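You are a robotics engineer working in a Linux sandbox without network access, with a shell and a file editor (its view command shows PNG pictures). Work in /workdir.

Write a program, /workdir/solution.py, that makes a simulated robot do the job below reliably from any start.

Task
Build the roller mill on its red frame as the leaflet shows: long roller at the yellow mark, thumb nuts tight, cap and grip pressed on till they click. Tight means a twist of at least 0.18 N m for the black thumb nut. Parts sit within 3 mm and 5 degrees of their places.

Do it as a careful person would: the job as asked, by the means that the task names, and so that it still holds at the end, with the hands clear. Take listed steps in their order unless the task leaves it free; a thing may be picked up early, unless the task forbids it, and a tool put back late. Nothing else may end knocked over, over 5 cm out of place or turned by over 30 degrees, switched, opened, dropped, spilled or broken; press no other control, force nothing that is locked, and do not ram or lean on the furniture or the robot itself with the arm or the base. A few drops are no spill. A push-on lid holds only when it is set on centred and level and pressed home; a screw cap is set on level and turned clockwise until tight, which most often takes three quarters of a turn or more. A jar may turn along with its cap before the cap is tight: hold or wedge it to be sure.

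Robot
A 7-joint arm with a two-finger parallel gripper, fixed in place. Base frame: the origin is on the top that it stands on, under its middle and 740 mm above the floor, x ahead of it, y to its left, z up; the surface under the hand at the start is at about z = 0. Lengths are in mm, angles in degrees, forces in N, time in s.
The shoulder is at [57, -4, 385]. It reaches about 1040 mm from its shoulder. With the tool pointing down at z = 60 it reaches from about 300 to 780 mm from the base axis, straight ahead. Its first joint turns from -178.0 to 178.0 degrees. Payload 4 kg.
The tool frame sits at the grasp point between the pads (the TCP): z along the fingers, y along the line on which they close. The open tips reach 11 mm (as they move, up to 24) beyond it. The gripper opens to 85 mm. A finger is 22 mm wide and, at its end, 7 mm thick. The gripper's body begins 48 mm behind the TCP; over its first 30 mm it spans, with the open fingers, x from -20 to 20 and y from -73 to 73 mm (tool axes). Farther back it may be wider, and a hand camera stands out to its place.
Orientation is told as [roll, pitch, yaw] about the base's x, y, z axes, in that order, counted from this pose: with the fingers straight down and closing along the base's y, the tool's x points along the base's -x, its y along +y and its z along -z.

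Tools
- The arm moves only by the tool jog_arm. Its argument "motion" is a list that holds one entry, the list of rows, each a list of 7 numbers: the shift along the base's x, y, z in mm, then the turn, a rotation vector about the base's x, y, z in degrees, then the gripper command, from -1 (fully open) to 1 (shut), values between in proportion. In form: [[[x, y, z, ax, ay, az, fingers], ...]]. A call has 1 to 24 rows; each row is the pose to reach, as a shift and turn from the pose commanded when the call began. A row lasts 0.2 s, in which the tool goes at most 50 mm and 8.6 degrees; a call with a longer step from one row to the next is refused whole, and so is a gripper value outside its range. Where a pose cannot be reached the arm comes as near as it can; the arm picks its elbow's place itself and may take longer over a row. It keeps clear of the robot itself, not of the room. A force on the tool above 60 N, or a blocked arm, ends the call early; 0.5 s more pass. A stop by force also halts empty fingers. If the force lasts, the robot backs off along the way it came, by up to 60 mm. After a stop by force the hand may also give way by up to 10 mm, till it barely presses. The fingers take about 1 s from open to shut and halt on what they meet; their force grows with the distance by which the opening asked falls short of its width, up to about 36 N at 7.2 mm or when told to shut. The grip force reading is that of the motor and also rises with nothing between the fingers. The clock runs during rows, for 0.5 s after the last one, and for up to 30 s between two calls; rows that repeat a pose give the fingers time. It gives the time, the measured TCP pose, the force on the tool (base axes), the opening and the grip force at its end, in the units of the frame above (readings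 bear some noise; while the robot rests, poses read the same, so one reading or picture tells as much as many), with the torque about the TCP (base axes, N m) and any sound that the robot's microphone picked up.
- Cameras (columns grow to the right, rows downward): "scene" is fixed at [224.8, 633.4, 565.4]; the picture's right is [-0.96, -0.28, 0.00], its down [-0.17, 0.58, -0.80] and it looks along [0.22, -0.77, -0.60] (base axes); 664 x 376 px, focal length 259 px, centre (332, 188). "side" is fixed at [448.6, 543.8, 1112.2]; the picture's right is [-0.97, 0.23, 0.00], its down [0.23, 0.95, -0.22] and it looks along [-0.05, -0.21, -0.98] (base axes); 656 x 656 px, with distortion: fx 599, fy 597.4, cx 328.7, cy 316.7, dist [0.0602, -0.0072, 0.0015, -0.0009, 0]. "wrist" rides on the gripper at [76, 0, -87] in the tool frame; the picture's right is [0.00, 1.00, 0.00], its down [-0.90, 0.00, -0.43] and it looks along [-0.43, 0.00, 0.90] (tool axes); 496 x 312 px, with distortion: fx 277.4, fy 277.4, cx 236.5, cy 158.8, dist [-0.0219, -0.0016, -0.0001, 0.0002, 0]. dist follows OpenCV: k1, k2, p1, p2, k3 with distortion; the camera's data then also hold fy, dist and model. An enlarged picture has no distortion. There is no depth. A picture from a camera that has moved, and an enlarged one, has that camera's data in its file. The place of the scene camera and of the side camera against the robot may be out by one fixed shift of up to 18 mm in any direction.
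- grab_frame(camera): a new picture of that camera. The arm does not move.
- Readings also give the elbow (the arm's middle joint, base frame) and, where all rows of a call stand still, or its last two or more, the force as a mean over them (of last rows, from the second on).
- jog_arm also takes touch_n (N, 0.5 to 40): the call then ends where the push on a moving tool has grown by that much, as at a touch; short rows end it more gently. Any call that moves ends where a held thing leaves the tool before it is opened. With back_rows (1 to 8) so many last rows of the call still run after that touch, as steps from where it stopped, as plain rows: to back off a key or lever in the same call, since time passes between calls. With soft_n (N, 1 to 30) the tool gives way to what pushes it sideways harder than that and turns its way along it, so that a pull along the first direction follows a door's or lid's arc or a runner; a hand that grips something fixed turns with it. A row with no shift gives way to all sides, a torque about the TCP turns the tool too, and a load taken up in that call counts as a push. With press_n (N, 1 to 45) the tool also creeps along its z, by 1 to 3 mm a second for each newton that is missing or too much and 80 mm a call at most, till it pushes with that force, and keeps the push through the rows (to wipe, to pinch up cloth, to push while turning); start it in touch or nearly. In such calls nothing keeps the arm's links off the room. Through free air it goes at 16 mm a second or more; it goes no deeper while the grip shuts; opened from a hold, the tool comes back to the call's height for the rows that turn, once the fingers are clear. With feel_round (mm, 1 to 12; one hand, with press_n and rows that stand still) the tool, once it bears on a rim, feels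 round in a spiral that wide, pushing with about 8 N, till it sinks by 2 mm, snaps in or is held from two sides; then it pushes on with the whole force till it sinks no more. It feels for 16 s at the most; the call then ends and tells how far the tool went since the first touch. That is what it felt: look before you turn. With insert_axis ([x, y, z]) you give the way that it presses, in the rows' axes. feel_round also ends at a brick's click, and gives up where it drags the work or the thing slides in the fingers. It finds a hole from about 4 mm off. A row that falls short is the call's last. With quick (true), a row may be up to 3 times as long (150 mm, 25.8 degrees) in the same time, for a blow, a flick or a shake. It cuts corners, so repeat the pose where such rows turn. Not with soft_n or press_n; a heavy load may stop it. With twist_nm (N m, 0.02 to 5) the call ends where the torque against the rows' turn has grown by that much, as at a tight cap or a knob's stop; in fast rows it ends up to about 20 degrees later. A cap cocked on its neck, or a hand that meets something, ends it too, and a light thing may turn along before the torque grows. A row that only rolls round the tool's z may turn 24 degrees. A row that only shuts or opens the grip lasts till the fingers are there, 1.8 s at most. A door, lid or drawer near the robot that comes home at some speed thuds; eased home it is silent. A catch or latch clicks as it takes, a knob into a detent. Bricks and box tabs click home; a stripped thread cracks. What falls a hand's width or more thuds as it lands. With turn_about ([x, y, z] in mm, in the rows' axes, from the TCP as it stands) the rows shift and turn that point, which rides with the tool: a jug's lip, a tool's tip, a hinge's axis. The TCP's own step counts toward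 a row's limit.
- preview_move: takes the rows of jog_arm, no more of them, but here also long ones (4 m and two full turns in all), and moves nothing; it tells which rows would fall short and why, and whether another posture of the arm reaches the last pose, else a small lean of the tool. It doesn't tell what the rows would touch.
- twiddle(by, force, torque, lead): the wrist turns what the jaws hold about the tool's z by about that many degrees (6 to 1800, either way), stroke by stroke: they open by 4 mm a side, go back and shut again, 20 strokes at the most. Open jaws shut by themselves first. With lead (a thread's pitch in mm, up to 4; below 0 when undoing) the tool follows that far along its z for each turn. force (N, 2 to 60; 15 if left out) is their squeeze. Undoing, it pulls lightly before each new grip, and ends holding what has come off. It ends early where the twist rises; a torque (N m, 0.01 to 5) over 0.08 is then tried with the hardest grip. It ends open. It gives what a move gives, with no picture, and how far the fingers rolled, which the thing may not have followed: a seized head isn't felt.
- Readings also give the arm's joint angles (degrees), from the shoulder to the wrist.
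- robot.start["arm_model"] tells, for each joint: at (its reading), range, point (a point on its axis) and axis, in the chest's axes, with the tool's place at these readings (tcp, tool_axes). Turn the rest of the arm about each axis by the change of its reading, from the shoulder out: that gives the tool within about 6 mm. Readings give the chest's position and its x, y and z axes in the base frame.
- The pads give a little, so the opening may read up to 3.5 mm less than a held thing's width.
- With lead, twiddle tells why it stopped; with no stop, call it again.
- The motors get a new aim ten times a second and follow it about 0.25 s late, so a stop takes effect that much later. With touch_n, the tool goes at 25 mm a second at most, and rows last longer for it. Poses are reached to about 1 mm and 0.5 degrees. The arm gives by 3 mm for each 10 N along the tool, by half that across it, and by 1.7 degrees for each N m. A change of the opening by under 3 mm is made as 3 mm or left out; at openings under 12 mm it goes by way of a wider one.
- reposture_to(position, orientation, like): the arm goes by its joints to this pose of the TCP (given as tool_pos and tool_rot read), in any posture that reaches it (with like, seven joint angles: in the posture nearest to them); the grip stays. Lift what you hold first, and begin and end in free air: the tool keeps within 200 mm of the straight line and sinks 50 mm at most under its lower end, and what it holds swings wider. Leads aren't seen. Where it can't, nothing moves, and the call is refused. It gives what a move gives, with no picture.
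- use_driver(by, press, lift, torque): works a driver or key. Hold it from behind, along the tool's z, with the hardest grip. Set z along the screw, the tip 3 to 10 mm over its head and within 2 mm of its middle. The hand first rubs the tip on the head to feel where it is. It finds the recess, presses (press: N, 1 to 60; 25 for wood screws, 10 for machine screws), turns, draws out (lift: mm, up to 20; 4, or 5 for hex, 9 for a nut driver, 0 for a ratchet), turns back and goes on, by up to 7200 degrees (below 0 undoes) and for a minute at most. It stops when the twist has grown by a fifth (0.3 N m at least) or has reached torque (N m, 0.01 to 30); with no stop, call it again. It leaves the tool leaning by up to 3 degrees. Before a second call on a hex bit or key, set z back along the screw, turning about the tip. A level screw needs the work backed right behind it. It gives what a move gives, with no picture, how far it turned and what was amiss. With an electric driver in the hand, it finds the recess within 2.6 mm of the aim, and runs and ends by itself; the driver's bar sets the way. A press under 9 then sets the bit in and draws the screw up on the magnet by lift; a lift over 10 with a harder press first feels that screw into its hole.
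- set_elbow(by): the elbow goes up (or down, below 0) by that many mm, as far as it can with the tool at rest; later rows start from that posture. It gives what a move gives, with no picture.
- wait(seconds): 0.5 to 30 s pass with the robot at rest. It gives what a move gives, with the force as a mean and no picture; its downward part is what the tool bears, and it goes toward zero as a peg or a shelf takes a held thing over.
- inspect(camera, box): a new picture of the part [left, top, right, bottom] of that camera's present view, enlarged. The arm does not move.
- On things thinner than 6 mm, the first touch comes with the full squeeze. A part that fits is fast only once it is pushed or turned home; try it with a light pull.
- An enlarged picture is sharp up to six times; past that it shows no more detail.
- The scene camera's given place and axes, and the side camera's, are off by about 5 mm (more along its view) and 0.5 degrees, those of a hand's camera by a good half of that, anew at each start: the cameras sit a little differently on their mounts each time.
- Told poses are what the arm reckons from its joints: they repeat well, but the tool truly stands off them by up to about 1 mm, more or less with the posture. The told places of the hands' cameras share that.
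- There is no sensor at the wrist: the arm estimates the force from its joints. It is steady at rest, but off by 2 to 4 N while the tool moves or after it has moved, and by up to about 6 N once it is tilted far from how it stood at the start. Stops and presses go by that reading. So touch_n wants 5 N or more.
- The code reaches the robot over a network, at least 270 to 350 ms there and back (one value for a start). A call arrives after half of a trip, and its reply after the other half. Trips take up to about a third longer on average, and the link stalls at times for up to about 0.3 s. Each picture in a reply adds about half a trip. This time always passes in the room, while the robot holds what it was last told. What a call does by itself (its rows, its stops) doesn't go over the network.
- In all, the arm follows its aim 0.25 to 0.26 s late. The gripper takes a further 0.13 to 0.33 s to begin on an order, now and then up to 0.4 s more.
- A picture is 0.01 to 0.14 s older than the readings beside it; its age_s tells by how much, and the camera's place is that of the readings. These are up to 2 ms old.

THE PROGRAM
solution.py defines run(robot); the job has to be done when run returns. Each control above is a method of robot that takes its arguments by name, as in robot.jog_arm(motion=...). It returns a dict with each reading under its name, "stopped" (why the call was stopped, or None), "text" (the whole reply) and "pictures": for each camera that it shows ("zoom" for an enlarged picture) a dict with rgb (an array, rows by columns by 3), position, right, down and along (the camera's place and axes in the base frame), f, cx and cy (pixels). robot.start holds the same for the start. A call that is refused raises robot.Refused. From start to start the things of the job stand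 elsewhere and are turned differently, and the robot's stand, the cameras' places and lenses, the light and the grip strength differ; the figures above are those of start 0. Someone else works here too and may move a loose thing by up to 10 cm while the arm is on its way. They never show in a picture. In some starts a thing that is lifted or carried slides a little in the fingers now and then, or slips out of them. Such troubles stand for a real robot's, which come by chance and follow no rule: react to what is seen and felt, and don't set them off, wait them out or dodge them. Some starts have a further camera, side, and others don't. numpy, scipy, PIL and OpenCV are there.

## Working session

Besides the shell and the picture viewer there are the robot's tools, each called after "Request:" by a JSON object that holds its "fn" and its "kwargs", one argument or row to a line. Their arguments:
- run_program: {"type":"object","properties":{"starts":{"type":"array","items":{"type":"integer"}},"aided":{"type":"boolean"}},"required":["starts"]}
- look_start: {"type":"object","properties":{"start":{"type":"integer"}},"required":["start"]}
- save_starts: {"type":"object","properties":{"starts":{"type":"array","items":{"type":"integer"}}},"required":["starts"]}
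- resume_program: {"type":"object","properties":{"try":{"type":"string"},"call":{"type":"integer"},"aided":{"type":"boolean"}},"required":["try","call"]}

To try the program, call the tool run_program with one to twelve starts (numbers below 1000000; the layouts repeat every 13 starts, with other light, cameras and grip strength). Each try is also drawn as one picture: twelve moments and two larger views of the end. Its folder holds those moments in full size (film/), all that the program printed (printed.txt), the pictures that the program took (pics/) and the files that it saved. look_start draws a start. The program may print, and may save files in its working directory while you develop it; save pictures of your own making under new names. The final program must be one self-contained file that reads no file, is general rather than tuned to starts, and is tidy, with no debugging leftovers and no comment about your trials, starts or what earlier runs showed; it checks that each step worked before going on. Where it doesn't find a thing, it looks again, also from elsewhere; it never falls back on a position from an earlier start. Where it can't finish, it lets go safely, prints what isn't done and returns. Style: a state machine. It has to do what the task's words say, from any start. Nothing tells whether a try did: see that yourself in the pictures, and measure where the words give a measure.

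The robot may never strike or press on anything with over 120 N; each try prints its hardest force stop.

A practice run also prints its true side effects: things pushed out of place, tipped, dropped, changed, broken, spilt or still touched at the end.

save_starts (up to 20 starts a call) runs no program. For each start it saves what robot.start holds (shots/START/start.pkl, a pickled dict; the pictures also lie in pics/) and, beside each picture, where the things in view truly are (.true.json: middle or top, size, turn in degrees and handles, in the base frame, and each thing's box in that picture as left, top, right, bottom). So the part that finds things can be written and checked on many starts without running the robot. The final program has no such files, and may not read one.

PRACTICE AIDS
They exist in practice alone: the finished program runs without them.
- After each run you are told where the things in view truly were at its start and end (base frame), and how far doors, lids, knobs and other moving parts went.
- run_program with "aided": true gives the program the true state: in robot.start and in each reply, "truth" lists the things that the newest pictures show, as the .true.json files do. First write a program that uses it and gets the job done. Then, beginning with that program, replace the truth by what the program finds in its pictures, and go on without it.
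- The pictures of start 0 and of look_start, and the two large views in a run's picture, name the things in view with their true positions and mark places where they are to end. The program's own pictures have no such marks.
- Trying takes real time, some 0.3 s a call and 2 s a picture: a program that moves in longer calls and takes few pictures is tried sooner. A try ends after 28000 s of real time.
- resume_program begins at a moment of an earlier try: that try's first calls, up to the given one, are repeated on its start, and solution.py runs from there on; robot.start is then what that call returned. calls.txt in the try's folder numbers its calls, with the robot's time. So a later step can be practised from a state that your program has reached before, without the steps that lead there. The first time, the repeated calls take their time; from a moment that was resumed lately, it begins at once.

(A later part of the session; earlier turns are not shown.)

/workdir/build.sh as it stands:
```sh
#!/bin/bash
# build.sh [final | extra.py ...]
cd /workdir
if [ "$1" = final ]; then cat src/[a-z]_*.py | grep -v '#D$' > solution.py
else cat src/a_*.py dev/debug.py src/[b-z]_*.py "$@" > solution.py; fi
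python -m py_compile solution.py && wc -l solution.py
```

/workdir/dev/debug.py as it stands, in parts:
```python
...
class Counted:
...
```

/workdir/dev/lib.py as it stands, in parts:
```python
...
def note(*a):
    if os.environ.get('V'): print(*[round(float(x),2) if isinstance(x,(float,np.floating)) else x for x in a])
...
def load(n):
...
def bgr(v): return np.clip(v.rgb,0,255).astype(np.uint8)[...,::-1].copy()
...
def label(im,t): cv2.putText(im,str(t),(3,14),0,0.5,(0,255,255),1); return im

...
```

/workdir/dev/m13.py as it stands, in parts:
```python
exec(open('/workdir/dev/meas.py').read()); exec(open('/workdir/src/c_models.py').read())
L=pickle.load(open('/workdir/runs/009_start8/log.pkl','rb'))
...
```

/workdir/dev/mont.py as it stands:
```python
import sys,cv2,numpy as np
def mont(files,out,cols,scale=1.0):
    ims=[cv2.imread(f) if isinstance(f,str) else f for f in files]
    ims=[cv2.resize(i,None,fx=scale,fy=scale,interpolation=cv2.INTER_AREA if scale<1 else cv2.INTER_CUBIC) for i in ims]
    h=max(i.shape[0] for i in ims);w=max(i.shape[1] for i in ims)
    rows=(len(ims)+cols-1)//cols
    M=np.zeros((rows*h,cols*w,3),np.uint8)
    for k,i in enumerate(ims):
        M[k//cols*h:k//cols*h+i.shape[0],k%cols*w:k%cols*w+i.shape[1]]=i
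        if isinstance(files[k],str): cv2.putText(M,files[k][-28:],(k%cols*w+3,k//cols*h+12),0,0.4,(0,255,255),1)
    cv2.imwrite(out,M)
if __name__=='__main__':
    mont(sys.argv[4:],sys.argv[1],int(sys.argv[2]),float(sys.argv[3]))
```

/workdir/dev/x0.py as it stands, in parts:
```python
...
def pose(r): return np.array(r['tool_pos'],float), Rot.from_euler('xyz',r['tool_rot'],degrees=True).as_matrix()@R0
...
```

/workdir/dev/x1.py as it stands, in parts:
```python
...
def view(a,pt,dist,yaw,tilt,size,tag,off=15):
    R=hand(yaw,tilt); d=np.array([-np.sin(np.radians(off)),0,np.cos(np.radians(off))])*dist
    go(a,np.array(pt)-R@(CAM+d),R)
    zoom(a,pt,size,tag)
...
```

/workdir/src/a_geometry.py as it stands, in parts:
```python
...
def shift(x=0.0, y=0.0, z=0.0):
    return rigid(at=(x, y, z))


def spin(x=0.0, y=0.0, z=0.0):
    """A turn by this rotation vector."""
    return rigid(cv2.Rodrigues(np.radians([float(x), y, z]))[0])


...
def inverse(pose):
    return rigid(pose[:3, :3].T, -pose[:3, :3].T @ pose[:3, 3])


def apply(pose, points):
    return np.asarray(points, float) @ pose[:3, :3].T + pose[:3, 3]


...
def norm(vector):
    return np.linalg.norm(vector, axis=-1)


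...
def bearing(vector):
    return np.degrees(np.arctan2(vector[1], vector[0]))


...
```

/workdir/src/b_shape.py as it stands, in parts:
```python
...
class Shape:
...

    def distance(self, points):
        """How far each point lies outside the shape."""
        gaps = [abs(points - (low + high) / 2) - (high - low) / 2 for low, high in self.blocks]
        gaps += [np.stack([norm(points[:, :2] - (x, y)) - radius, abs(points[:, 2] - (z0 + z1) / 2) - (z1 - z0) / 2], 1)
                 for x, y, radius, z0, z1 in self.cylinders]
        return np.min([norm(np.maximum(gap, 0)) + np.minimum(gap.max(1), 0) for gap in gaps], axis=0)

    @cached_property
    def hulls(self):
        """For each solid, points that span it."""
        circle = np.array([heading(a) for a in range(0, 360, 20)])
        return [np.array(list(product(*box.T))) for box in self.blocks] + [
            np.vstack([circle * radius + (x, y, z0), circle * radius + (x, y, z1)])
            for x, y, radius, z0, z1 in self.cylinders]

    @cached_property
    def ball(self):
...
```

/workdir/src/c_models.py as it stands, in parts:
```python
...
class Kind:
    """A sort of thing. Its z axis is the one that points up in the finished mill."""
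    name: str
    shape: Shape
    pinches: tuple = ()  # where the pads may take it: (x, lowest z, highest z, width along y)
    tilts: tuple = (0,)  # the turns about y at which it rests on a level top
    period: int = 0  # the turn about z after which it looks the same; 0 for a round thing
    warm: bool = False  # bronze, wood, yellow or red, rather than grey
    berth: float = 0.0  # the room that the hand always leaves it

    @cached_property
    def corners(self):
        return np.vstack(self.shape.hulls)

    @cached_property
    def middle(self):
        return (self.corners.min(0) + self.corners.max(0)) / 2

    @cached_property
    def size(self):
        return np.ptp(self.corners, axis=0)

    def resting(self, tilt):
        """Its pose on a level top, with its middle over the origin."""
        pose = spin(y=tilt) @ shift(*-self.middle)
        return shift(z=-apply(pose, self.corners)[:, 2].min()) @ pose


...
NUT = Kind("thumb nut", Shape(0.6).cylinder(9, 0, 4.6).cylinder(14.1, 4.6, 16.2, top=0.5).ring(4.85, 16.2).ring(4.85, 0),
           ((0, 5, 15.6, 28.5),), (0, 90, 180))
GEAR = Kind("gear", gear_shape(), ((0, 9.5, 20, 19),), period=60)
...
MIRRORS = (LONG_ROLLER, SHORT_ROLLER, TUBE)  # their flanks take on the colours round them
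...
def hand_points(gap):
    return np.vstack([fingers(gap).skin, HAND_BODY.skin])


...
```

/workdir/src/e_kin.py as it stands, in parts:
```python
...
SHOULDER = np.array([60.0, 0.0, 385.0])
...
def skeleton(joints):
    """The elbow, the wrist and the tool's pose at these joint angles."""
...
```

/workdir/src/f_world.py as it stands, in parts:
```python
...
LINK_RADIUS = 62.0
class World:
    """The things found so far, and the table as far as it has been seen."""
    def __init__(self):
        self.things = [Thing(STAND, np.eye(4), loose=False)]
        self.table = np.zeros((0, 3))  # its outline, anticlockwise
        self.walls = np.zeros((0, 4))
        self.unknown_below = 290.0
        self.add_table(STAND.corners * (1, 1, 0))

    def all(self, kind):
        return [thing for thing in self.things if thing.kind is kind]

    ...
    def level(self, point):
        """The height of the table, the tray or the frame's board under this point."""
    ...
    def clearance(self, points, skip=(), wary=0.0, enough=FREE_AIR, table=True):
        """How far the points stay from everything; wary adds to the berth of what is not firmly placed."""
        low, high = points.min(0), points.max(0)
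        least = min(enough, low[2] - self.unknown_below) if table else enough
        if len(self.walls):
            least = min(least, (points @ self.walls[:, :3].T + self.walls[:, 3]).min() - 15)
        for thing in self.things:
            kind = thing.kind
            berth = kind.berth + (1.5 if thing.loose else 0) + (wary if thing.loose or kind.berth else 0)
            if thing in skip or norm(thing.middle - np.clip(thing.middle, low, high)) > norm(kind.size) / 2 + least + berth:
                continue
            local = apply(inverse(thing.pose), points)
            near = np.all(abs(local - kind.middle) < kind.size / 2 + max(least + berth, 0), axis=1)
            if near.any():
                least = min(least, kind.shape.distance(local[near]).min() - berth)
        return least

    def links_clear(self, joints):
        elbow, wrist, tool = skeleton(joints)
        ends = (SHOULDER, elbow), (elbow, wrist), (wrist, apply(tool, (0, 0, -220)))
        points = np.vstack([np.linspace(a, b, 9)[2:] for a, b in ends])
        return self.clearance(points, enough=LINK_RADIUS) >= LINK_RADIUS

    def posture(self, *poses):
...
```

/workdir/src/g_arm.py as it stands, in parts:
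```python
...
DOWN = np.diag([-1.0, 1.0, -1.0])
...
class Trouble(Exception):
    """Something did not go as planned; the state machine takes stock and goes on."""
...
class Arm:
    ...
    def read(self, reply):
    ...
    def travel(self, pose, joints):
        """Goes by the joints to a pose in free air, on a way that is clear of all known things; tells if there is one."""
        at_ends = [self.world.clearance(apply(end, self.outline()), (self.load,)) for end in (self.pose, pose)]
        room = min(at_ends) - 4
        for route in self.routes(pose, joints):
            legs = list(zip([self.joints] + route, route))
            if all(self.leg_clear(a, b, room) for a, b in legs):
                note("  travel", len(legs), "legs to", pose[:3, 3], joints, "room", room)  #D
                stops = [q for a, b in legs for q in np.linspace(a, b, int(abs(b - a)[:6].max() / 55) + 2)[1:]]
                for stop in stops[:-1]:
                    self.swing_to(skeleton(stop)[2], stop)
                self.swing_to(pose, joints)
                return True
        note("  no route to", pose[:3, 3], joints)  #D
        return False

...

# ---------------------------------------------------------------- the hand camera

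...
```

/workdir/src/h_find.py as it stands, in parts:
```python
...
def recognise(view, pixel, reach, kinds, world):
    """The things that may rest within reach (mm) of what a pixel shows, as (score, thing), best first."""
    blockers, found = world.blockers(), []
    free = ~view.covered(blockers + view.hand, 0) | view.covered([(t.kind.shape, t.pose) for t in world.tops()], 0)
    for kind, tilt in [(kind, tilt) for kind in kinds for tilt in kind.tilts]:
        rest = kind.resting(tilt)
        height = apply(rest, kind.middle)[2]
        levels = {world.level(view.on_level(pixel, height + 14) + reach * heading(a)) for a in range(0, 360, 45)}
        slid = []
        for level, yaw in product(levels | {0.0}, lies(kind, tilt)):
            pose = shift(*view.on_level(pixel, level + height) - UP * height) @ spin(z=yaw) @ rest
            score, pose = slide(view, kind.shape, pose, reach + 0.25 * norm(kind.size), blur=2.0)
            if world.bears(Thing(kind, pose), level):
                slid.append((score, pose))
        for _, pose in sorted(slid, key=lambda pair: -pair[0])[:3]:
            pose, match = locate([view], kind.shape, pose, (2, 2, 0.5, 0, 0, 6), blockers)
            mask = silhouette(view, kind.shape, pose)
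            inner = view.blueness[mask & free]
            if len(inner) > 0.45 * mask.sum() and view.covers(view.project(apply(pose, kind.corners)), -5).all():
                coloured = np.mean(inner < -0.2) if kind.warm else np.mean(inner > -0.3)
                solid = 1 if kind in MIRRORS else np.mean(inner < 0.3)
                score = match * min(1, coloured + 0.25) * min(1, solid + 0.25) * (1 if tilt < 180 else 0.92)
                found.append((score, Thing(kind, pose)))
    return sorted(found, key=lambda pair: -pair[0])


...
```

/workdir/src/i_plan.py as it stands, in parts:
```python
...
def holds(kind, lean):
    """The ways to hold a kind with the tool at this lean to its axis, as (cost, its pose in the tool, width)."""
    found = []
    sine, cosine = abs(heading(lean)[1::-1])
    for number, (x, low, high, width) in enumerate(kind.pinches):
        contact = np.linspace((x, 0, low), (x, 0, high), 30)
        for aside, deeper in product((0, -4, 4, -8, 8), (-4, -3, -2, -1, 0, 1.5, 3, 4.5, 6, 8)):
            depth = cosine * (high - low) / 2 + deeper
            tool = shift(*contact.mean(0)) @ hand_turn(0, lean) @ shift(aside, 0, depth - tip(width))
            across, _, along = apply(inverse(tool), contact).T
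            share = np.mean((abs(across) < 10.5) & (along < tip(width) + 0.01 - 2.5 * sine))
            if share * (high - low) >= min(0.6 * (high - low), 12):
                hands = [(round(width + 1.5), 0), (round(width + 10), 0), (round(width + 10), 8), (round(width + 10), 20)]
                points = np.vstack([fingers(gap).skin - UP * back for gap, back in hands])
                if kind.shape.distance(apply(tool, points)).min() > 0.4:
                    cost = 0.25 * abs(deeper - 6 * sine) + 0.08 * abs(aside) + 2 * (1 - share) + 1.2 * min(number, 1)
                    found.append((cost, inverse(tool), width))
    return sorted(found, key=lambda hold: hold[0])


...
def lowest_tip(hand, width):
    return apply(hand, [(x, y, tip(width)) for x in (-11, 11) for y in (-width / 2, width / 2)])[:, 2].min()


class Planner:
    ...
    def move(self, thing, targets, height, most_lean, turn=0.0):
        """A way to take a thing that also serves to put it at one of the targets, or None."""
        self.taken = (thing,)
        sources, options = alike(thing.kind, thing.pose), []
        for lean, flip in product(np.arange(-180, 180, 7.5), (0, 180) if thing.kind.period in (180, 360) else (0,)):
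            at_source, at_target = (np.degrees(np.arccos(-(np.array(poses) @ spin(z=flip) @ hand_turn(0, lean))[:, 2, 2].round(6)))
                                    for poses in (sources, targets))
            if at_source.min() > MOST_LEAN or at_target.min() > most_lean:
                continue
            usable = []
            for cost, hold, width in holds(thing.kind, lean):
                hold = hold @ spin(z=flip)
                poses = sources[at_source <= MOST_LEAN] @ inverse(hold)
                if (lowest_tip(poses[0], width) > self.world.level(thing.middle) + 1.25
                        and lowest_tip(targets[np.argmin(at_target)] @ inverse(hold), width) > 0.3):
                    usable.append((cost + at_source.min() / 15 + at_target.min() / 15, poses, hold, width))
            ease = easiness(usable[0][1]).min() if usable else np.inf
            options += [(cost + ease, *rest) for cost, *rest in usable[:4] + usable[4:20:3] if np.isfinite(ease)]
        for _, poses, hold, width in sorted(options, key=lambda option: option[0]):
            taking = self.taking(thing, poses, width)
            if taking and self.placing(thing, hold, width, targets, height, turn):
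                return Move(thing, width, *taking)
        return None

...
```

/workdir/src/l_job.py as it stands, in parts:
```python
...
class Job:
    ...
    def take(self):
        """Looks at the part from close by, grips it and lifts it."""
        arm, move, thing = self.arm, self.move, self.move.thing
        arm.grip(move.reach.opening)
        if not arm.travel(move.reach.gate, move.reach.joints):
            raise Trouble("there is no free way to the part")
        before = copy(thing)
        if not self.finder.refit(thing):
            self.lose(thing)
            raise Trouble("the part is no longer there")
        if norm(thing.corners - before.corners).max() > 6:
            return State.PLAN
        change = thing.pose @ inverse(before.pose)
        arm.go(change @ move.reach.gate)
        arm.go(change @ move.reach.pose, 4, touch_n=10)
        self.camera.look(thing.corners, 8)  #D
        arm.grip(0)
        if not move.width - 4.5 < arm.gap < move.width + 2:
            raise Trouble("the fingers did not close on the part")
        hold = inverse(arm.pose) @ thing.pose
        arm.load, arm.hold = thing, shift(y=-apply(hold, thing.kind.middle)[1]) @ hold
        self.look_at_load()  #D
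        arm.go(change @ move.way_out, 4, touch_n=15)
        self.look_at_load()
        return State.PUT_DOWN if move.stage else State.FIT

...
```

```bash
cd /workdir; export OMP_NUM_THREADS=1; python - <<'E'
p='src/f_world.py'; s=open(p).read()
old=s[s.index('        low, high = points.min(0), points.max(0)'):s.index('    def links_clear')]
new='''        columns = np.ascontiguousarray(points.T)
        low, high = columns.min(1), columns.max(1)
        least = min(enough, low[2] - self.unknown_below) if table else enough
        if len(self.walls):
            least = min(least, ((self.walls[:, :3] @ columns).min(1) + self.walls[:, 3]).min() - 15)
        for thing in self.things:
            kind = thing.kind
            berth = kind.berth + (1.5 if thing.loose else 0) + (wary if thing.loose or kind.berth else 0)
            middle, half = thing.middle, abs(thing.pose[:3, :3]) @ kind.size / 2 + max(least + berth, 0)
            if thing not in skip and np.all(middle + half > low) and np.all(middle - half < high):
                near = points[np.all(abs(columns - middle[:, None]) < half[:, None], axis=0)]
                if len(near):
                    least = min(least, kind.shape.distance(apply(inverse(thing.pose), near)).min() - berth)
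        return least

'''
open(p,'w').write(s.replace(old,new))
p='src/b_shape.py'; s=open(p).read()
old=s[s.index('        gaps = [abs(points'):s.index('    @cached_property\n    def hulls')]
new='''        columns = np.ascontiguousarray(points.T)
        gaps = [abs(columns - (low + high)[:, None] / 2) - (high - low)[:, None] / 2 for low, high in self.blocks]
        gaps += [np.array([np.hypot(columns[0] - x, columns[1] - y) - radius, abs(columns[2] - (z0 + z1) / 2) - (z1 - z0) / 2])
                 for x, y, radius, z0, z1 in self.cylinders]
        return np.min([np.sqrt(np.sum(np.maximum(gap, 0) ** 2, axis=0)) + np.minimum(gap.max(0), 0) for gap in gaps], axis=0)

'''
open(p,'w').write(s.replace(old,new))
p='src/i_plan.py'; s=open(p).read()
s=s.replace("product((0, -4, 4, -8, 8), (-4, -3, -2, -1, 0, 1.5, 3, 4.5, 6, 8))","product((0, -3, 3, -6, 6, -8.5, 8.5), (-4, -3, -2, -1, 0, 1.5, 3, 4.5, 6, 8))")
s=s.replace("min(0.6 * (high - low), 12)","min(0.45 * (high - low), 12)").replace("+ 2 * (1 - share)","+ 3 * (1 - share)")
old=s[s.index("                if (lowest_tip(poses[0]"):s.index("            ease = ")]
new='''                fall = max(0, 1 - lowest_tip(targets[np.argmin(at_target)] @ inverse(hold), width))
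                if lowest_tip(poses[0], width) > self.world.level(thing.middle) + 1.25 and fall < 4:
                    usable.append((cost + fall / 2 + at_source.min() / 15 + at_target.min() / 15, poses, hold, width))
'''
s=s.replace(old,new)
open(p,'w').write(s)
E
timeout 500 python -u dev/p1.py | cut -c1-150
```

```text
== start 0
bush at the marked side      [412. 331.   9.] 0  lean 0 -> 0 mid in tool [-0.   0.  26.2] above 1.0 wary 6.0 1.8 s
bush at the other side       [470. 322.   9.] 0  lean 0 -> 0 mid in tool [-0.  -0.  26.2] above 1.0 wary 6.0 0.2 s
cheek panel at the marked si [656. 201.  65.] 0  lean 0 -> 0 mid in tool [ 0.  -0.  34.6] above 0.0 wary 6.0 0.5 s
cheek panel at the other sid [706. 203.  65.] 0  lean 8 -> 8 mid in tool [ 3.2  0.  33. ] above 0.0 wary 6.0 0.5 s
long roller                  [678.  78.  69.] 0  lean 0 -> 0 mid in tool [ 0.  -0.  32.4] above -0.0 wary 6.0 2.9 s
short roller                 [576. 136.  60.] 0  lean 0 -> 0 mid in tool [-0.   0.  41.9] above 0.0 wary 6.0 2.2 s
washer on the long roller    [648. 261.  40.] 0  lean 0 -> 0 mid in tool [ 0.   0.  21.6] above 1.0 wary 6.0 0.6 s
washer on the short roller   [645. 316.  40.] 0  lean 0 -> 0 mid in tool [-0.   0.  21.6] above 1.0 wary 6.0 0.2 s
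spacer tube at the marked si [703. 263.  66.] 0  lean 0 -> 0 mid in tool [-0.   0.  37.4] above -0.0 wary 6.0 0.5 s
spacer tube at the other sid [700. 318.  66.] 0  lean 8 -> 8 mid in tool [-3.2 -0.  35.8] above -0.0 wary 6.0 0.2 s
bearing plate                [298.  46.   6.] 0  lean 30 -> 30 mid in tool [ 8.9 -0.  16.2] above 0.0 wary 6.0 1.5 s
upper bush on the long rolle [267. 394.   9.] 0  lean 8 -> 8 mid in tool [ 0.7 -0.  24.7] above 4.5 wary 6.0 0.4 s
upper bush on the short roll [413.  62.   9.] 180 stage lean 53 -> None mid in tool [11.3 -0.  24.8] above None wary 6.0 1.9 s
thumb nut at the marked side [273. 332.   8.] 0  lean 0 -> 0 mid in tool [-0.  -0.  20.7] above 0.0 wary 6.0 0.2 s
thumb nut at the other side  [156. 340.   8.] 0 stage lean 15 -> 15 mid in tool [ 3.6  0.  19.3] above 0.0 wary 6.0 1.7 s
gear on the long roller      [-17. 262.  10.] 0  lean 15 -> 15 mid in tool [ 7.2 -0.  23.8] above -0.0 wary 6.0 1.5 s
gear on the short roller     [147.  93.  10.] 0 stage lean 45 -> 45 mid in tool [11.9  0.  22.5] above 0.0 wary 6.0 0.3 s
crank NONE [-128.  184.   18.] 4.3
grip                         [ 74. 290.  11.] 90 stage lean 23 -> 22 mid in tool [ 3.6 -0.  16.6] above -0.0 wary 6.0 3.6 s
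cap                          [379. 231.   7.] 0 stage lean 15 -> 15 mid in tool [-0.1  0.  21.9] above 0.0 wary 6.0 5.4 s
== start 3
bush at the marked side      [486. 259.  23.] 0  lean 0 -> 0 mid in tool [ 0.   0.  26.2] above 1.0 wary 6.0 0.3 s
bush at the other side       [490. 364.   9.] 0  lean 0 -> 0 mid in tool [ 0.   0.  26.2] above 1.0 wary 6.0 0.3 s
cheek panel at the marked si [687. 284.  65.] 0  lean 0 -> 0 mid in tool [-0.  -0.  34.6] above 0.0 wary 6.0 0.2 s
cheek panel at the other sid [737. 277.  65.] 0  lean 8 -> 8 mid in tool [-3.2 -0.  33. ] above 0.0 wary 6.0 0.2 s
long roller                  [704. 186.  69.] 0  lean 0 -> 0 mid in tool [-0.  -0.  32.4] above 0.0 wary 6.0 0.1 s
short roller                 [588. 126.  59.] 0  lean 0 -> 0 mid in tool [-0.   0.  41.9] above -0.0 wary 6.0 0.1 s
washer on the long roller    [690. 344.  39.] 0  lean 0 -> 0 mid in tool [ 0.  -0.  21.6] above 1.0 wary 6.0 0.3 s
washer on the short roller   [697. 398.  39.] 0  lean 8 -> 7 mid in tool [ 0.  -0.  20.1] above 4.5 wary 6.0 0.5 s
spacer tube at the marked si [744. 337.  65.] 0  lean 8 -> 7 mid in tool [-3.2 -0.  35.8] above -0.0 wary 6.0 0.1 s
spacer tube at the other sid [751. 392.  65.] 0  lean 15 -> 15 mid in tool [-6.3 -0.  35.4] above 0.0 wary 6.0 0.1 s
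bearing plate                [260. 138.   6.] 0  lean 30 -> 30 mid in tool [ 8.9  0.  16.2] above 0.0 wary 6.0 0.4 s
upper bush on the long rolle [355. 436.   9.] 0  lean 0 -> 0 mid in tool [ 0.  -0.  26.2] above 1.0 wary 6.0 0.2 s
upper bush on the short roll [505. 494.   9.] 0  lean 0 -> 0 mid in tool [ 0.   0.  26.2] above 1.0 wary 6.0 0.2 s
thumb nut at the marked side [190. 360.   8.] 0  lean 0 -> 0 mid in tool [-0.  -0.  20.7] above 0.0 wary 6.0 0.0 s
thumb nut at the other side  [214. 458.   8.] 0  lean 0 -> 0 mid in tool [-0.   0.  20.7] above -0.0 wary 6.0 0.0 s
gear on the long roller      [455. 163.  10.] 0  lean 0 -> 0 mid in tool [ 0.  -0.  23.8] above 0.0 wary 6.0 0.1 s
gear on the short roller missing
crank                        [112. 457.  18.] 0  lean 0 -> 0 mid in tool [56.6  0.   8.7] above 0.0 wary 6.0 0.1 s
grip                         [113. 227.  11.] 90 stage lean 37 -> 37 mid in tool [-3.1  0.  18.5] above 0.0 wary 6.0 1.5 s
cap                          [265. 391.   7.] 0  lean 0 -> 0 mid in tool [-0.  -0.  19.7] above 0.0 wary 6.0 0.0 s
== start 6
bush at the marked side      [491. 133.   9.] 0  lean 7 -> 7 mid in tool [ 0.7  0.  24.7] above 4.5 wary 6.0 0.5 s
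bush at the other side       [521. 322.   9.] 0  lean 0 -> 0 mid in tool [-0.  -0.  26.2] above 1.0 wary 6.0 0.2 s
cheek panel at the marked si [705. 196.  66.] 0  lean 0 -> 0 mid in tool [-0.  -0.  34.6] above 0.0 wary 6.0 0.2 s
cheek panel at the other sid [753. 183.  66.] 0  lean 0 -> 0 mid in tool [ 0.   0.  34.6] above 0.0 wary 6.0 0.2 s
long roller                  [623.  94.  69.] 0  lean 0 -> 0 mid in tool [ 0.   0.  32.4] above -0.0 wary 0.0 61.1 s
short roller                 [585.  92.  16.] 90 stage lean 0 -> 0 mid in tool [35.  -0.  18.4] above 0.0 wary 6.0 6.4 s
washer on the long roller    [716. 255.  40.] 0  lean 0 -> 0 mid in tool [-0.  -0.  21.6] above 1.0 wary 6.0 0.3 s
washer on the short roller   [731. 309.  40.] 0  lean 8 -> 7 mid in tool [ 0.  -0.  20.1] above 4.5 wary 6.0 0.5 s
spacer tube at the marked si [769. 241.  66.] 0  lean 7 -> 7 mid in tool [-3.2  0.  35.8] above -0.0 wary 6.0 0.1 s
spacer tube at the other sid [784. 294.  66.] 0  lean 15 -> 15 mid in tool [-6.3 -0.  35.4] above 0.0 wary 6.0 0.1 s
bearing plate                [184. 128.   6.] 0  lean 30 -> 30 mid in tool [ 8.9 -0.  16.2] above -0.0 wary 6.0 0.4 s
upper bush on the long rolle [690. 109.   9.] 0  lean 0 -> 0 mid in tool [-0.   0.  26.2] above 1.0 wary 6.0 0.2 s
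upper bush on the short roll [515. 428.  10.] 73 stage lean 21 -> 53 mid in tool [-4.2 -0.  20.9] above 0.0 wary 6.0 1.5 s
thumb nut at the marked side [177. 392.   8.] 0  lean 0 -> 0 mid in tool [-0.   0.  20.7] above 0.0 wary 6.0 0.3 s
thumb nut at the other side  [180. 253.   8.] 0 stage lean 23 -> 23 mid in tool [ 3.8  0.  19.5] above 0.0 wary 6.0 0.2 s
gear on the long roller      [252. 291.  10.] 0  lean 8 -> 7 mid in tool [ 3.6  0.  23.8] above -0.0 wary 6.0 0.1 s
gear on the short roller     [480. 384.  10.] 0  lean 0 -> 0 mid in tool [-0.   0.  23.8] above 4.5 wary 6.0 0.2 s
crank                        [ 86. 271.  18.] 0  lean 15 -> 15 mid in tool [-7.9 -0.   8. ] above 0.0 wary 6.0 0.1 s
grip                         [ 22. 235.  11.] 90 stage lean 60 -> 30 mid in tool [-4.   0.  17.2] above 0.0 wary 6.0 0.2 s
cap                          [306. 385.   7.] 0  lean 0 -> 0 mid in tool [ 0.   0.  19.7] above 0.0 wary 6.0 0.0 s
== start 10
bush at the marked side      [521. 279.   9.] 0  lean 0 -> 0 mid in tool [ 0.  -0.  26.2] above 1.0 wary 6.0 0.3 s
bush at the other side       [509.  83.   9.] 0  lean 7 -> 7 mid in tool [ 0.7 -0.  24.7] above 4.5 wary 6.0 0.7 s
cheek panel at the marked si [701. 219.  66.] 0  lean 0 -> 0 mid in tool [-0.   0.  34.6] above 0.0 wary 6.0 0.2 s
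cheek panel at the other sid [751. 211.  66.] 0  lean 0 -> 0 mid in tool [-0.  -0.  34.6] above 0.0 wary 6.0 0.2 s
long roller                  [562. 137.  69.] 0  lean 0 -> 0 mid in tool [-0.   0.  32.4] above 0.0 wary 6.0 0.1 s
short roller                 [497. 193.  73.] 0  lean 0 -> 0 mid in tool [-0.   0.  41.9] above 0.0 wary 6.0 0.1 s
washer on the long roller    [706. 279.  40.] 0  lean 0 -> 0 mid in tool [-0.   0.  21.6] above 1.0 wary 6.0 0.2 s
washer on the short roller   [715. 334.  40.] 0  lean 8 -> 8 mid in tool [-0.   0.  20.1] above 4.5 wary 6.0 0.5 s
spacer tube at the marked si [760. 271.  66.] 0  lean 8 -> 8 mid in tool [-3.2 -0.  35.8] above -0.0 wary 6.0 0.1 s
spacer tube at the other sid [769. 325.  66.] 0  lean 15 -> 15 mid in tool [-6.3 -0.  35.4] above 0.0 wary 6.0 0.1 s
bearing plate                [387.  98.   6.] 0  lean 8 -> 7 mid in tool [ 0.1  0.  16.6] above 0.0 wary 6.0 0.4 s
upper bush on the long rolle [629.  86.   9.] 0  lean 0 -> 0 mid in tool [ 0.   0.  26.2] above 1.0 wary 6.0 0.2 s
upper bush on the short roll [619. 423.   9.] 0  lean 0 -> 0 mid in tool [-0.   0.  26.2] above 1.0 wary 6.0 0.2 s
thumb nut at the marked side [156. 394.   8.] 0  lean 0 -> 0 mid in tool [-0.  -0.  20.7] above -0.0 wary 6.0 0.3 s
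thumb nut at the other side  [123. 268.   8.] 0 stage lean 23 -> 22 mid in tool [ 3.8  0.  19.5] above 0.0 wary 6.0 0.5 s
gear on the long roller      [304. 344.  10.] 0  lean 8 -> 7 mid in tool [ 3.6  0.  23.8] above 0.0 wary 6.0 0.1 s
gear on the short roller     [235. 112.  10.] 0 stage lean 30 -> 30 mid in tool [10.9  0.  23.9] above 0.0 wary 6.0 0.2 s
crank                        [170. 207.  18.] 0  lean 7 -> 8 mid in tool [54.8  0.  16.2] above 0.0 wary 6.0 0.2 s
grip                         [-42. 340.  11.] 90 stage lean 8 -> 7 mid in tool [ 3.9  0.  16.1] above 0.0 wary 6.0 1.0 s
cap                          [192. 348.   7.] 0  lean 0 -> 0 mid in tool [ 0.   0.  19.7] above 0.0 wary 6.0 0.0 s
```

```bash
cd /workdir; python - <<'E'
p='src/l_job.py'; s=open(p).read()
s=s.replace('''        hold = inverse(arm.pose) @ thing.pose
''','''        hold = inverse(arm.pose) @ thing.pose
        if not thing.kind.period:
            hold = hold @ spin(z=bearing(hold[1, :2]) - 90)
''')
s=s.replace('''        arm.load, arm.hold = thing, shift(y=-apply(hold, thing.kind.middle)[1]) @ hold
''','''        arm.load, arm.hold = thing, shift(y=-apply(hold, thing.kind.middle)[1]) @ hold
        thing.pose = arm.pose @ arm.hold
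''')
open(p,'w').write(s)
E
./build.sh
```

```text
1806 solution.py
```

Request:
{"fn": "run_program", "kwargs": {
  "starts": [8]
}}

```text
start 8: the program ran to its end; ended at 117 s after 56 calls; force stops 0; side effects: none; picture: runs/015_start8/film.png
truly, at the start (base frame, mm): bronze bush middle [330.0, 303.0, 9.0], turned -8.0 degrees; bronze bush middle [424.0, 333.0, 9.0], turned -113.0 degrees; long drive roller middle [618.0, 95.0, 69.0], turned -173.0 degrees; roller washer middle [669.0, 299.0, 39.0], turned -178.0 degrees; spacer tube middle [724.0, 301.0, 65.0], turned -178.0 degrees; cheek panel middle [728.0, 186.0, 65.0], turned -178.0 degrees; roller gear middle [468.0, 109.0, 10.0], turned 57.0 degrees; bronze bush middle [796.0, 338.0, 9.0], turned 12.0 degrees; bronze bush middle [640.0, 381.0, 9.0], turned 89.0 degrees; short idler roller middle [553.0, 90.0, 60.0], turned 94.0 degrees; roller washer middle [671.0, 244.0, 39.0], turned -178.0 degrees; spacer tube middle [726.0, 246.0, 65.0], turned -178.0 degrees; cheek panel middle [678.0, 185.0, 65.0], turned -178.0 degrees; roller gear middle [187.0, 291.0, 10.0], turned 146.0 degrees; bearing plate middle [-72.0, 307.0, 6.0], turned 1.0 degrees; crank arm middle [278.0, 88.0, 18.0], turned -64.0 degrees
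truly, at the end (base frame, mm): bronze bush middle [330.0, 303.0, 9.0], turned -8.0 degrees; bronze bush middle [424.0, 333.0, 9.0], turned -113.0 degrees; long drive roller middle [618.0, 95.0, 69.0], turned -173.0 degrees; roller washer middle [669.0, 299.0, 39.0], turned -178.0 degrees; spacer tube middle [724.0, 301.0, 65.0], turned -178.0 degrees; cheek panel middle [728.0, 186.0, 65.0], turned -178.0 degrees; roller gear middle [468.0, 109.0, 10.0], turned 57.0 degrees; bronze bush middle [796.0, 338.0, 9.0], turned 12.0 degrees; bronze bush middle [640.0, 381.0, 9.0], turned 89.0 degrees; short idler roller middle [553.0, 90.0, 60.0], turned 94.0 degrees; roller washer middle [671.0, 244.0, 39.0], turned -178.0 degrees; spacer tube middle [726.0, 246.0, 65.0], turned -178.0 degrees; cheek panel middle [678.0, 185.0, 65.0], turned -178.0 degrees; roller gear middle [187.0, 291.0, 10.0], turned 146.0 degrees; bearing plate middle [-72.0, 307.0, 6.0], turned 1.0 degrees; crank arm middle [278.0, 88.0, 18.0], turned -64.0 degrees
Survey: a move was refused: it found no way there; nothing moved
Not done: bush at the marked side
Not done: bush at the other side
Not done: cheek panel at the marked side
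Not done: cheek panel at the other side
Not done: long roller
Not done: short roller
Not done: washer on the long roller
Not done: washer on the short roller
Not done: spacer tube at the marked side
Not done: spacer tube at the other side
Not done: bearing plate
Not done: upper bush on the long roller
Not done: upper bush on the short roller
Not done: thumb nut at the marked side
Not done: thumb nut at the other side
Not done: gear on the long roller
Not done: gear on the short roller
Not done: crank
Not done: grip
Not done: cap
```

```bash
cd /workdir; dev/lg 15_8 "identify|ends|mounting|pads|board|close" | tail -22; tail -4 runs/015_start8/log.txt | cut -c1-200
```

```text
[23] leaflet [  46.84 -209.49    3.39] [31.47 -1.29 -4.83] [0.88, 0.88, 0.88, 0.88, 0.88, 0.88, 0.88, 0.88]
[23]   travel 1 legs to [626.14 223.36 357.34] [17.43 36.7   0.   64.73 -8.61 69.88 44.92] room 14.0
[27] STATE FIND_PARTS 
[27]   travel 1 legs to [346.11 224.35 357.34] [ 33.59   3.52   0.   113.93  -6.74  51.97  30.08] room 14.0
[34] found long roller [620.05  93.1   69.04] 0.0
[35] found thumb nut [593.29  45.28  14.13] 90.0
[38] found crank [279.58  88.35  18.  ] 0.0
[40] found gear [188.75 290.42  10.05] 0.0
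[41] found gear [470.39 107.95   9.98] 0.0
[45] found short roller [555.14  88.22  59.52] 0.0
[46] found thumb nut [ 83.21 412.19   8.  ] 0.0
[48] found bush [426.63 332.08   9.06] 0.0
[50] found bush [332.45 302.34   9.01] 0.0
[52] found cap [255.48 349.95   6.71] 0.0
[52]   travel 1 legs to [633.98 335.33 357.34] [27.3  44.74  0.   49.6  -6.66 75.61 33.79] room 14.0
[56] found bush [798.5  335.82   9.04] 0.0
[57] found bush [642.35 379.46   9.  ] 0.0
[58]   travel 1 legs to [695.56 -26.36 357.34] [-6.59 41.42  0.   55.98 -9.02 74.48 48.39] room 14.0
[60]   travel 1 legs to [-18.94 369.54 348.16] [ 78.13  14.61 -30.   102.84   8.02  64.66 -50.77] room 14.0
[61] TROUBLE a move was refused: it found no way there; nothing moved
[61] STATE RECOVER 
[61] STATE FINISH 
[60]    read 115.3 [392.9 391.7 361.3] F [-0.4 -1.1 -1.2] gap 85.0  
[61] TROUBLE a move was refused: it found no way there; nothing moved
[61] STATE RECOVER 
[61] STATE FINISH 
```

```bash
cd /workdir; export OMP_NUM_THREADS=1; python - <<'E'
p='src/g_arm.py'; s=open(p).read()
old=s[s.index("                for stop in stops[:-1]:"):s.index("# ---------------------------------------------------------------- the hand camera")]
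new='''                return all(self.swing_to(skeleton(stop)[2], stop) for stop in stops[:-1]) and self.swing_to(pose, joints)
        note("  no route to", pose[:3, 3], joints)  #D
        return False

    def swing_to(self, pose, joints):
        """Moves by the joints; a posture that the robot refuses is left out of later plans."""
        angles = Rotation.from_matrix(pose[:3, :3] @ DOWN).as_euler("xyz", degrees=True)
        try:
            stopped = self.read(self.robot.reposture_to(position=pose[:3, 3].tolist(), orientation=angles.tolist(),
                                                        like=joints.tolist()))
        except self.robot.Refused:
            note("  REFUSED", self.joints, "->", joints)  #D
            self.world.refused.append(joints)
            return False
        self.aim = self.pose if stopped else pose
        if stopped:
            raise Trouble("the arm was stopped on its way")
        return True


'''
open(p,'w').write(s.replace(old,new))
p='src/f_world.py'; s=open(p).read()
s=s.replace('''        self.unknown_below = 290.0
''','''        self.unknown_below = 290.0  # the height under which unseen things may stand
        self.refused = []  # postures
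''')
s=s.replace('''        return self.clearance(points, enough=LINK_RADIUS) >= LINK_RADIUS
''','''        return (all(abs(joints - refused)[:4].max() > 10 for refused in self.refused)
                and self.clearance(points, enough=LINK_RADIUS) >= LINK_RADIUS)
''')
open(p,'w').write(s)
E
grep identify runs/015_start8/log.txt | head -4 | cut -c1-200;  grep identify runs/014_start10/log.txt | head -3 | cut -c1-200
python - <<'E'
exec(open('dev/lib.py').read())
q=np.array([78.13,14.61,-30,102.84,8.02,64.66,-50.77]); e,w,t=skeleton(q); print(e,w,t[:3,3])
for a,b in ((SHOULDER,e),(e,w),(w,t[:3,3])): print(min(norm(p[:2]-(-58,170)) for p in np.linspace(a,b,30)))
print(min(norm(apply(t,hand_points(85))[:,:2]-(-58,170))))
V=load('15_8'); W=load('14_10')
mont([label(bgr(v),v.number) for v in V[17:23]+W[16:19]],'view/a.png',3,0.8)
E
```

```text
[33]   identify 18 [669.99  56.94  10.  ] [('long roller', 0, 0.7), ('thumb nut', 90, 0.39), ('thumb nut', 90, 0.3), ('crank', 0, 0.29), ('short roller', 90, 0.27)]
[35]   identify 21 [587.89  55.44  10.  ] [('thumb nut', 90, 0.57), ('thumb nut', 0, 0.18), ('gear', 0, 0.07), ('gear', 0, 0.04)]
[38]   identify 23 [278.99  88.3   10.  ] [('crank', 0, 0.76), ('crank', 0, 0.28), ('thumb nut', 90, 0.16), ('thumb nut', 0, 0.14), ('gear', 0, 0.11)]
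[40]   identify 24 [190.23 289.82  10.  ] [('gear', 0, 0.82), ('gear', 0, 0.75), ('thumb nut', 0, 0.21), ('thumb nut', 90, 0.19)]
[36]   identify 17 [601.47 102.68  10.  ] [('bush', 0, 0.64), ('thumb nut', 90, 0.5), ('bush', 73, 0.31), ('thumb nut', 90, 0.26), ('grip', 0, 0.17)]
[38]   identify 18 [587.16 112.57  10.  ] [('thumb nut', 90, 0.56), ('thumb nut', 90, 0.14)]
[40]   identify 19 [305.45 342.63  10.  ] [('gear', 0, 0.77), ('gear', 0, 0.71), ('thumb nut', 180, 0.22), ('thumb nut', 90, 0.21)]
[ 81.83 103.87 792.19] [-18.94 369.54 657.62] [-18.95 369.53 348.12]
154.68036787246228
107.35054653673478
203.3154785951588
141.35131848275714
```

View /workdir/view/a.png

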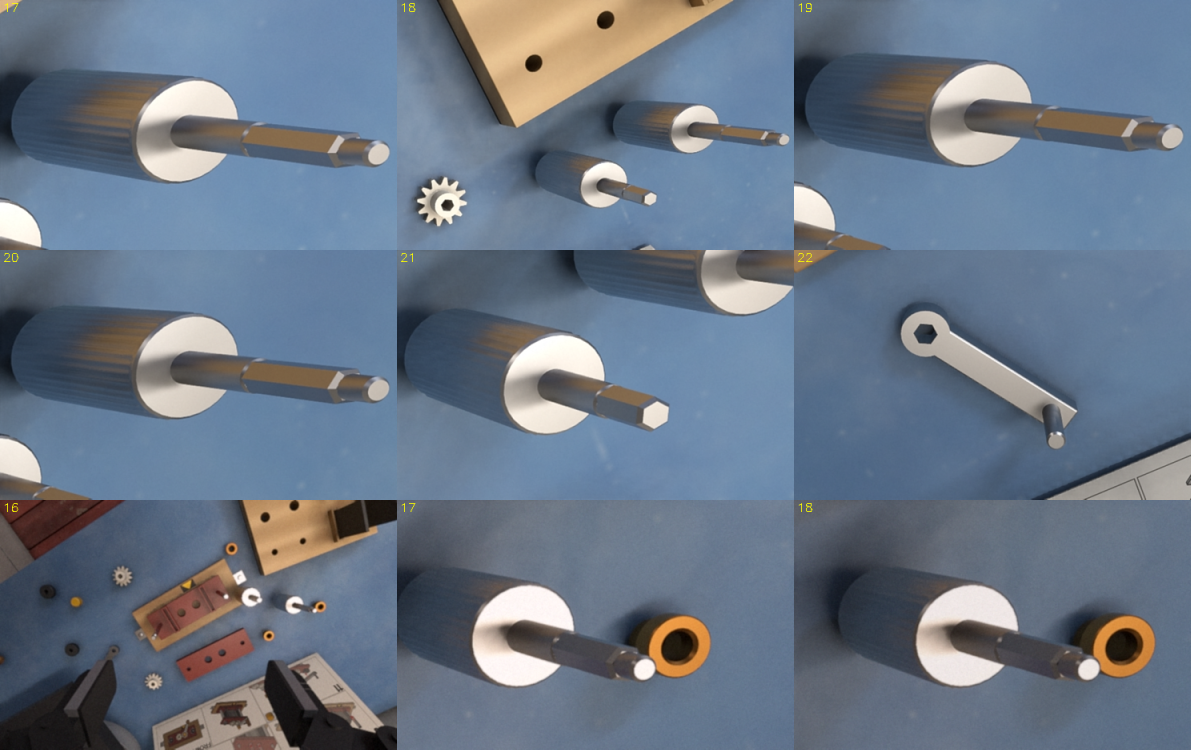

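```bash
cd /workdir; python - <<'E'
p='src/c_models.py'; s=open(p).read()
s=s.replace('''    berth: float = 0.0''','''    black: bool = False
    berth: float = 0.0''')
s=s.replace("((0, 5, 15.6, 28.5),), (0, 90, 180))","((0, 5, 15.6, 28.5),), (0, 90, 180), black=True)")
open(p,'w').write(s)
p='src/h_find.py'; s=open(p).read()
s=s.replace('''                solid = 1 if kind in MIRRORS''','''                if kind.black:
                    coloured *= np.mean(view.rgb[mask & free][:, 2] < 0.85 * np.median(view.rgb[..., 2]))
                solid = 1 if kind in MIRRORS''')
open(p,'w').write(s)
E
cat > dev/x5.py <<'E'
def run(robot):
    robot=Counted(robot)
    world=World(); arm=Arm(robot,world)
    rng=np.random.default_rng(1)
    home=np.array([40.,0,0,100,0,70,0])
    def go(q):
        pose=skeleton(q)[2]
        angles = Rotation.from_matrix(pose[:3, :3] @ DOWN).as_euler("xyz", degrees=True)
        try:
            st=arm.read(robot.reposture_to(position=pose[:3, 3].tolist(), orientation=angles.tolist(), like=q.tolist()))
            return 'ok' if not st else 'STOP '+str(st)
        except robot.Refused as e: return 'refused '+str(e)[:40]
    go(home); n=0
    while n<46:
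        q=np.array([rng.uniform(60,125),rng.uniform(-15,60),rng.choice([0,-30,-60,-90,30]),rng.uniform(60,135),rng.uniform(-40,40),rng.uniform(40,100),rng.uniform(-60,60)])
        e,w,t=skeleton(q)
        d=[min(norm(p[:2]-(-58,170)) for p in np.linspace(a,b,30)) for a,b in ((SHOULDER,e),(e,w),(w,t[:3,3]))]
        hp=apply(t,hand_points(85)); dh=min(norm(hp[:,:2]-(-58,170)))
        if hp[:,2].min()<170 or t[2,2]>-0.6 or not 97<min(d)<135 or dh<45: continue
        mid=[skeleton(x) for x in np.linspace(home,q,12)]
        dm=min(min(norm(p[:2]-(-58,170)) for a,b in ((SHOULDER,e2),(e2,w2),(w2,t2[:3,3])) for p in np.linspace(a,b,20)) for e2,w2,t2 in mid)
        if dm<min(d)-1 or min(apply(t2,hand_points(85))[:,2].min() for _,_,t2 in mid)<165: continue
        n+=1; half=(home+q)/2
        r0=go(half); r=go(q)
        note('P',np.round(q),'d',np.round(d),round(dh),r0[:7],r,np.round(arm.joints-q) if r=='ok' and abs(arm.joints-q).max()>3 else '')
        go(half); go(home)
E
./build.sh dev/x5.py
```

```text
1838 solution.py
```

Request:
{"fn": "run_program", "kwargs": {
  "starts": [8]
}}

```text
start 8: the program ran to its end; ended at 402 s after 185 calls; force stops 3, the hardest at 76 N; side effects: none; picture: runs/016_start8/film.png
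truly, at the start (base frame, mm): bronze bush middle [330.0, 303.0, 9.0], turned -8.0 degrees; bronze bush middle [424.0, 333.0, 9.0], turned -113.0 degrees; long drive roller middle [618.0, 95.0, 69.0], turned -173.0 degrees; roller washer middle [669.0, 299.0, 39.0], turned -178.0 degrees; spacer tube middle [724.0, 301.0, 65.0], turned -178.0 degrees; cheek panel middle [728.0, 186.0, 65.0], turned -178.0 degrees; roller gear middle [468.0, 109.0, 10.0], turned 57.0 degrees; bronze bush middle [796.0, 338.0, 9.0], turned 12.0 degrees; bronze bush middle [640.0, 381.0, 9.0], turned 89.0 degrees; short idler roller middle [553.0, 90.0, 60.0], turned 94.0 degrees; roller washer middle [671.0, 244.0, 39.0], turned -178.0 degrees; spacer tube middle [726.0, 246.0, 65.0], turned -178.0 degrees; cheek panel middle [678.0, 185.0, 65.0], turned -178.0 degrees; roller gear middle [187.0, 291.0, 10.0], turned 146.0 degrees; bearing plate middle [-72.0, 307.0, 6.0], turned 1.0 degrees; crank arm middle [278.0, 88.0, 18.0], turned -64.0 degrees
truly, at the end (base frame, mm): bronze bush middle [330.0, 303.0, 9.0], turned -8.0 degrees; bronze bush middle [424.0, 333.0, 9.0], turned -113.0 degrees; long drive roller middle [618.0, 95.0, 69.0], turned -173.0 degrees; roller washer middle [669.0, 299.0, 39.0], turned -178.0 degrees; spacer tube middle [724.0, 301.0, 65.0], turned -178.0 degrees; cheek panel middle [728.0, 186.0, 65.0], turned -178.0 degrees; roller gear middle [468.0, 109.0, 10.0], turned 57.0 degrees; bronze bush middle [796.0, 338.0, 9.0], turned 12.0 degrees; bronze bush middle [640.0, 381.0, 9.0], turned 89.0 degrees; short idler roller middle [553.0, 90.0, 60.0], turned 94.0 degrees; roller washer middle [671.0, 244.0, 39.0], turned -178.0 degrees; spacer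 tube middle [726.0, 246.0, 65.0], turned -178.0 degrees; cheek panel middle [678.0, 185.0, 65.0], turned -178.0 degrees; roller gear middle [187.0, 291.0, 10.0], turned 146.0 degrees; bearing plate middle [-72.0, 307.0, 6.0], turned 1.0 degrees; crank arm middle [278.0, 88.0, 18.0], turned -64.0 degrees
```

```bash
cd /workdir; grep " P " runs/016_start8/log.txt | sed 's/^\[[0-9]*\] P //; s/\. / /g; s/  */ /g' | cut -c1-110 | awk '{print}' | sort -t'[' -k3 | head -50
```

```text
[ 97 55 -60 61 29 98 5.] d [ 97 190 295.] 262 ok ok [-5 -0 0 4 -2 -6 -1.]
[ 94 26 0 97 -23 66 45.] d [105 106 233.] 183 ok refused it found no way there; nothing moved 
[94 25 30 71 -9 89 22.] d [106 106 369.] 309 ok ok [-2 -1 -4 1 2 -0 -1.]
[93 41 30 71 26 81 34.] d [108 149 445.] 394 ok ok 
[ 93 41 -30 104 -22 68 52.] d [109 146 165.] 106 ok ok 
[ 94 21 0 101 -23 87 -27.] d [110 106 108.] 68 ok refused it found no way there; nothing moved 
[ 91 22 30 120 0 76 54.] d [115 115 213.] 138 ok refused it found no way there; nothing moved 
[ 91 47 -60 96 26 46 -9.] d [116 163 266.] 213 ok STOP the force on the tool passed its limit at 76 N (the rea
[ 90 37 0 81 -25 54 -57.] d [117 144 379.] 322 ok ok 
[ 90 51 0 62 26 44 -49.] d [118 197 463.] 405 ok ok 
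[ 95 16 0 65 0 96 -35.] d [119 102 270.] 215 ok refused it found no way there; nothing moved 
[90 28 30 89 -6 59 18.] d [119 122 386.] 332 ok ok 
[ 89 55 -90 64 18 77 -31.] d [121 208 329.] 276 ok STOP the force on the tool passed its limit at 74 N (the re
[ 87 26 0 62 20 72 -20.] d [128 130 361.] 303 ok ok 
[ 92 15 0 123 23 59 58.] d [129 112 184.] 113 ok refused it found no way there; nothing moved 
[ 86 42 30 108 5 81 -22.] d [131 177 279.] 225 ok ok 
[ 86 19 30 129 -34 49 57.] d [132 132 188.] 129 ok refused it found no way there; nothing moved 
[ 85 34 -30 77 -3 40 22.] d [132 153 338.] 280 ok ok 
[ 85 23 -30 77 18 69 34.] d [133 117 276.] 220 ok refused it found no way there; nothing moved 
[100 12 30 93 -17 84 41.] d [134 127 241.] 174 ok refused it found no way there; nothing moved 
[ 92 14 30 95 27 64 -18.] d [134 134 323.] 265 ok refused it found no way there; nothing moved 
[ 85 38 0 64 34 91 -43.] d [134 166 428.] 373 ok ok 
[115 10 30 115 24 82 -39.] d [137 101 199.] 149 ok refused it found no way there; nothing moved 
[95 12 30 64 5 63 1.] d [137 133 300.] 243 ok refused it found no way there; nothing moved 
[102 10 30 124 20 75 14.] d [144 134 224.] 172 ok ok [-5 -1 -5 1 1 1 -1.]
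[ 78 38 -90 84 3 64 -18.] d [150 128 214.] 162 ok STOP the arm was blocked (hand on something outside); the co
[116 8 30 84 9 55 7.] d [151 101 225.] 167 ok refused it found no way there; nothing moved 
[106 8 30 99 -19 63 4.] d [152 127 254.] 203 ok refused it found no way there; nothing moved 
[ 77 24 -60 87 -26 46 -46.] d [153 104 219.] 163 ok STOP the force on the tool passed its limit at 76 N (the r
[96 9 0 89 31 79 50.] d [153 98 218.] 161 ok refused it found no way there; nothing moved 
[116 7 30 76 1 85 -39.] d [154 101 220.] 165 ok refused it found no way there; nothing moved 
[ 74 23 -60 72 33 99 30.] d [161 117 229.] 167 ok refused it found no way there; nothing moved 
[ 71 11 -30 66 12 62 7.] d [173 129 230.] 172 ok refused it found no way there; nothing moved 
[91 6 0 61 12 83 40.] d [175 116 195.] 136 ok refused it found no way there; nothing moved 
[ 85 5 0 126 28 47 -14.] d [178 133 177.] 120 ok ok [-3 0 -3 -0 1 0 -0.]
[97 5 0 82 10 75 25.] d [178 98 192.] 135 ok refused it found no way there; nothing moved 
[ 62 45 -90 116 16 42 53.] d [184 131 142.] 92 ok ok [ 1 0 3 -1 1 -1 1.]
[ 60 18 -60 81 -31 84 -19.] d [186 129 190.] 128 ok refused it found no way there; nothing moved 
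[ 87 1 30 131 -33 61 -4.] d [200 188 131.] 102 ok ok [-7 -1 -7 1 1 -0 -0.]
[ 94 -6 0 60 24 95 -51.] d [207 107 114.] 55 ok ok [-7 0 -5 -1 -1 -0 1.]
[ 92 -8 0 119 40 69 -24.] d [207 111 127.] 68 ok ok [-4 0 -3 -0 -1 -1 1.]
[ 90 -8 0 107 9 42 37.] d [207 117 142.] 84 ok ok [-5 -0 -4 0 -1 -0 2.]
[122 -4 30 101 12 83 -52.] d [207 125 166.] 113 ok refused it found no way there; nothing moved 
[122 -5 30 115 37 69 -5.] d [207 126 154.] 95 ok ok [-7 -0 -6 0 -0 -0 1.]
[ 86 -8 0 96 -34 69 -55.] d [207 129 151.] 101 ok refused it found no way there; nothing moved 
[ 92 -1 30 122 -13 81 -34.] d [207 188 127.] 99 ok ok 
```

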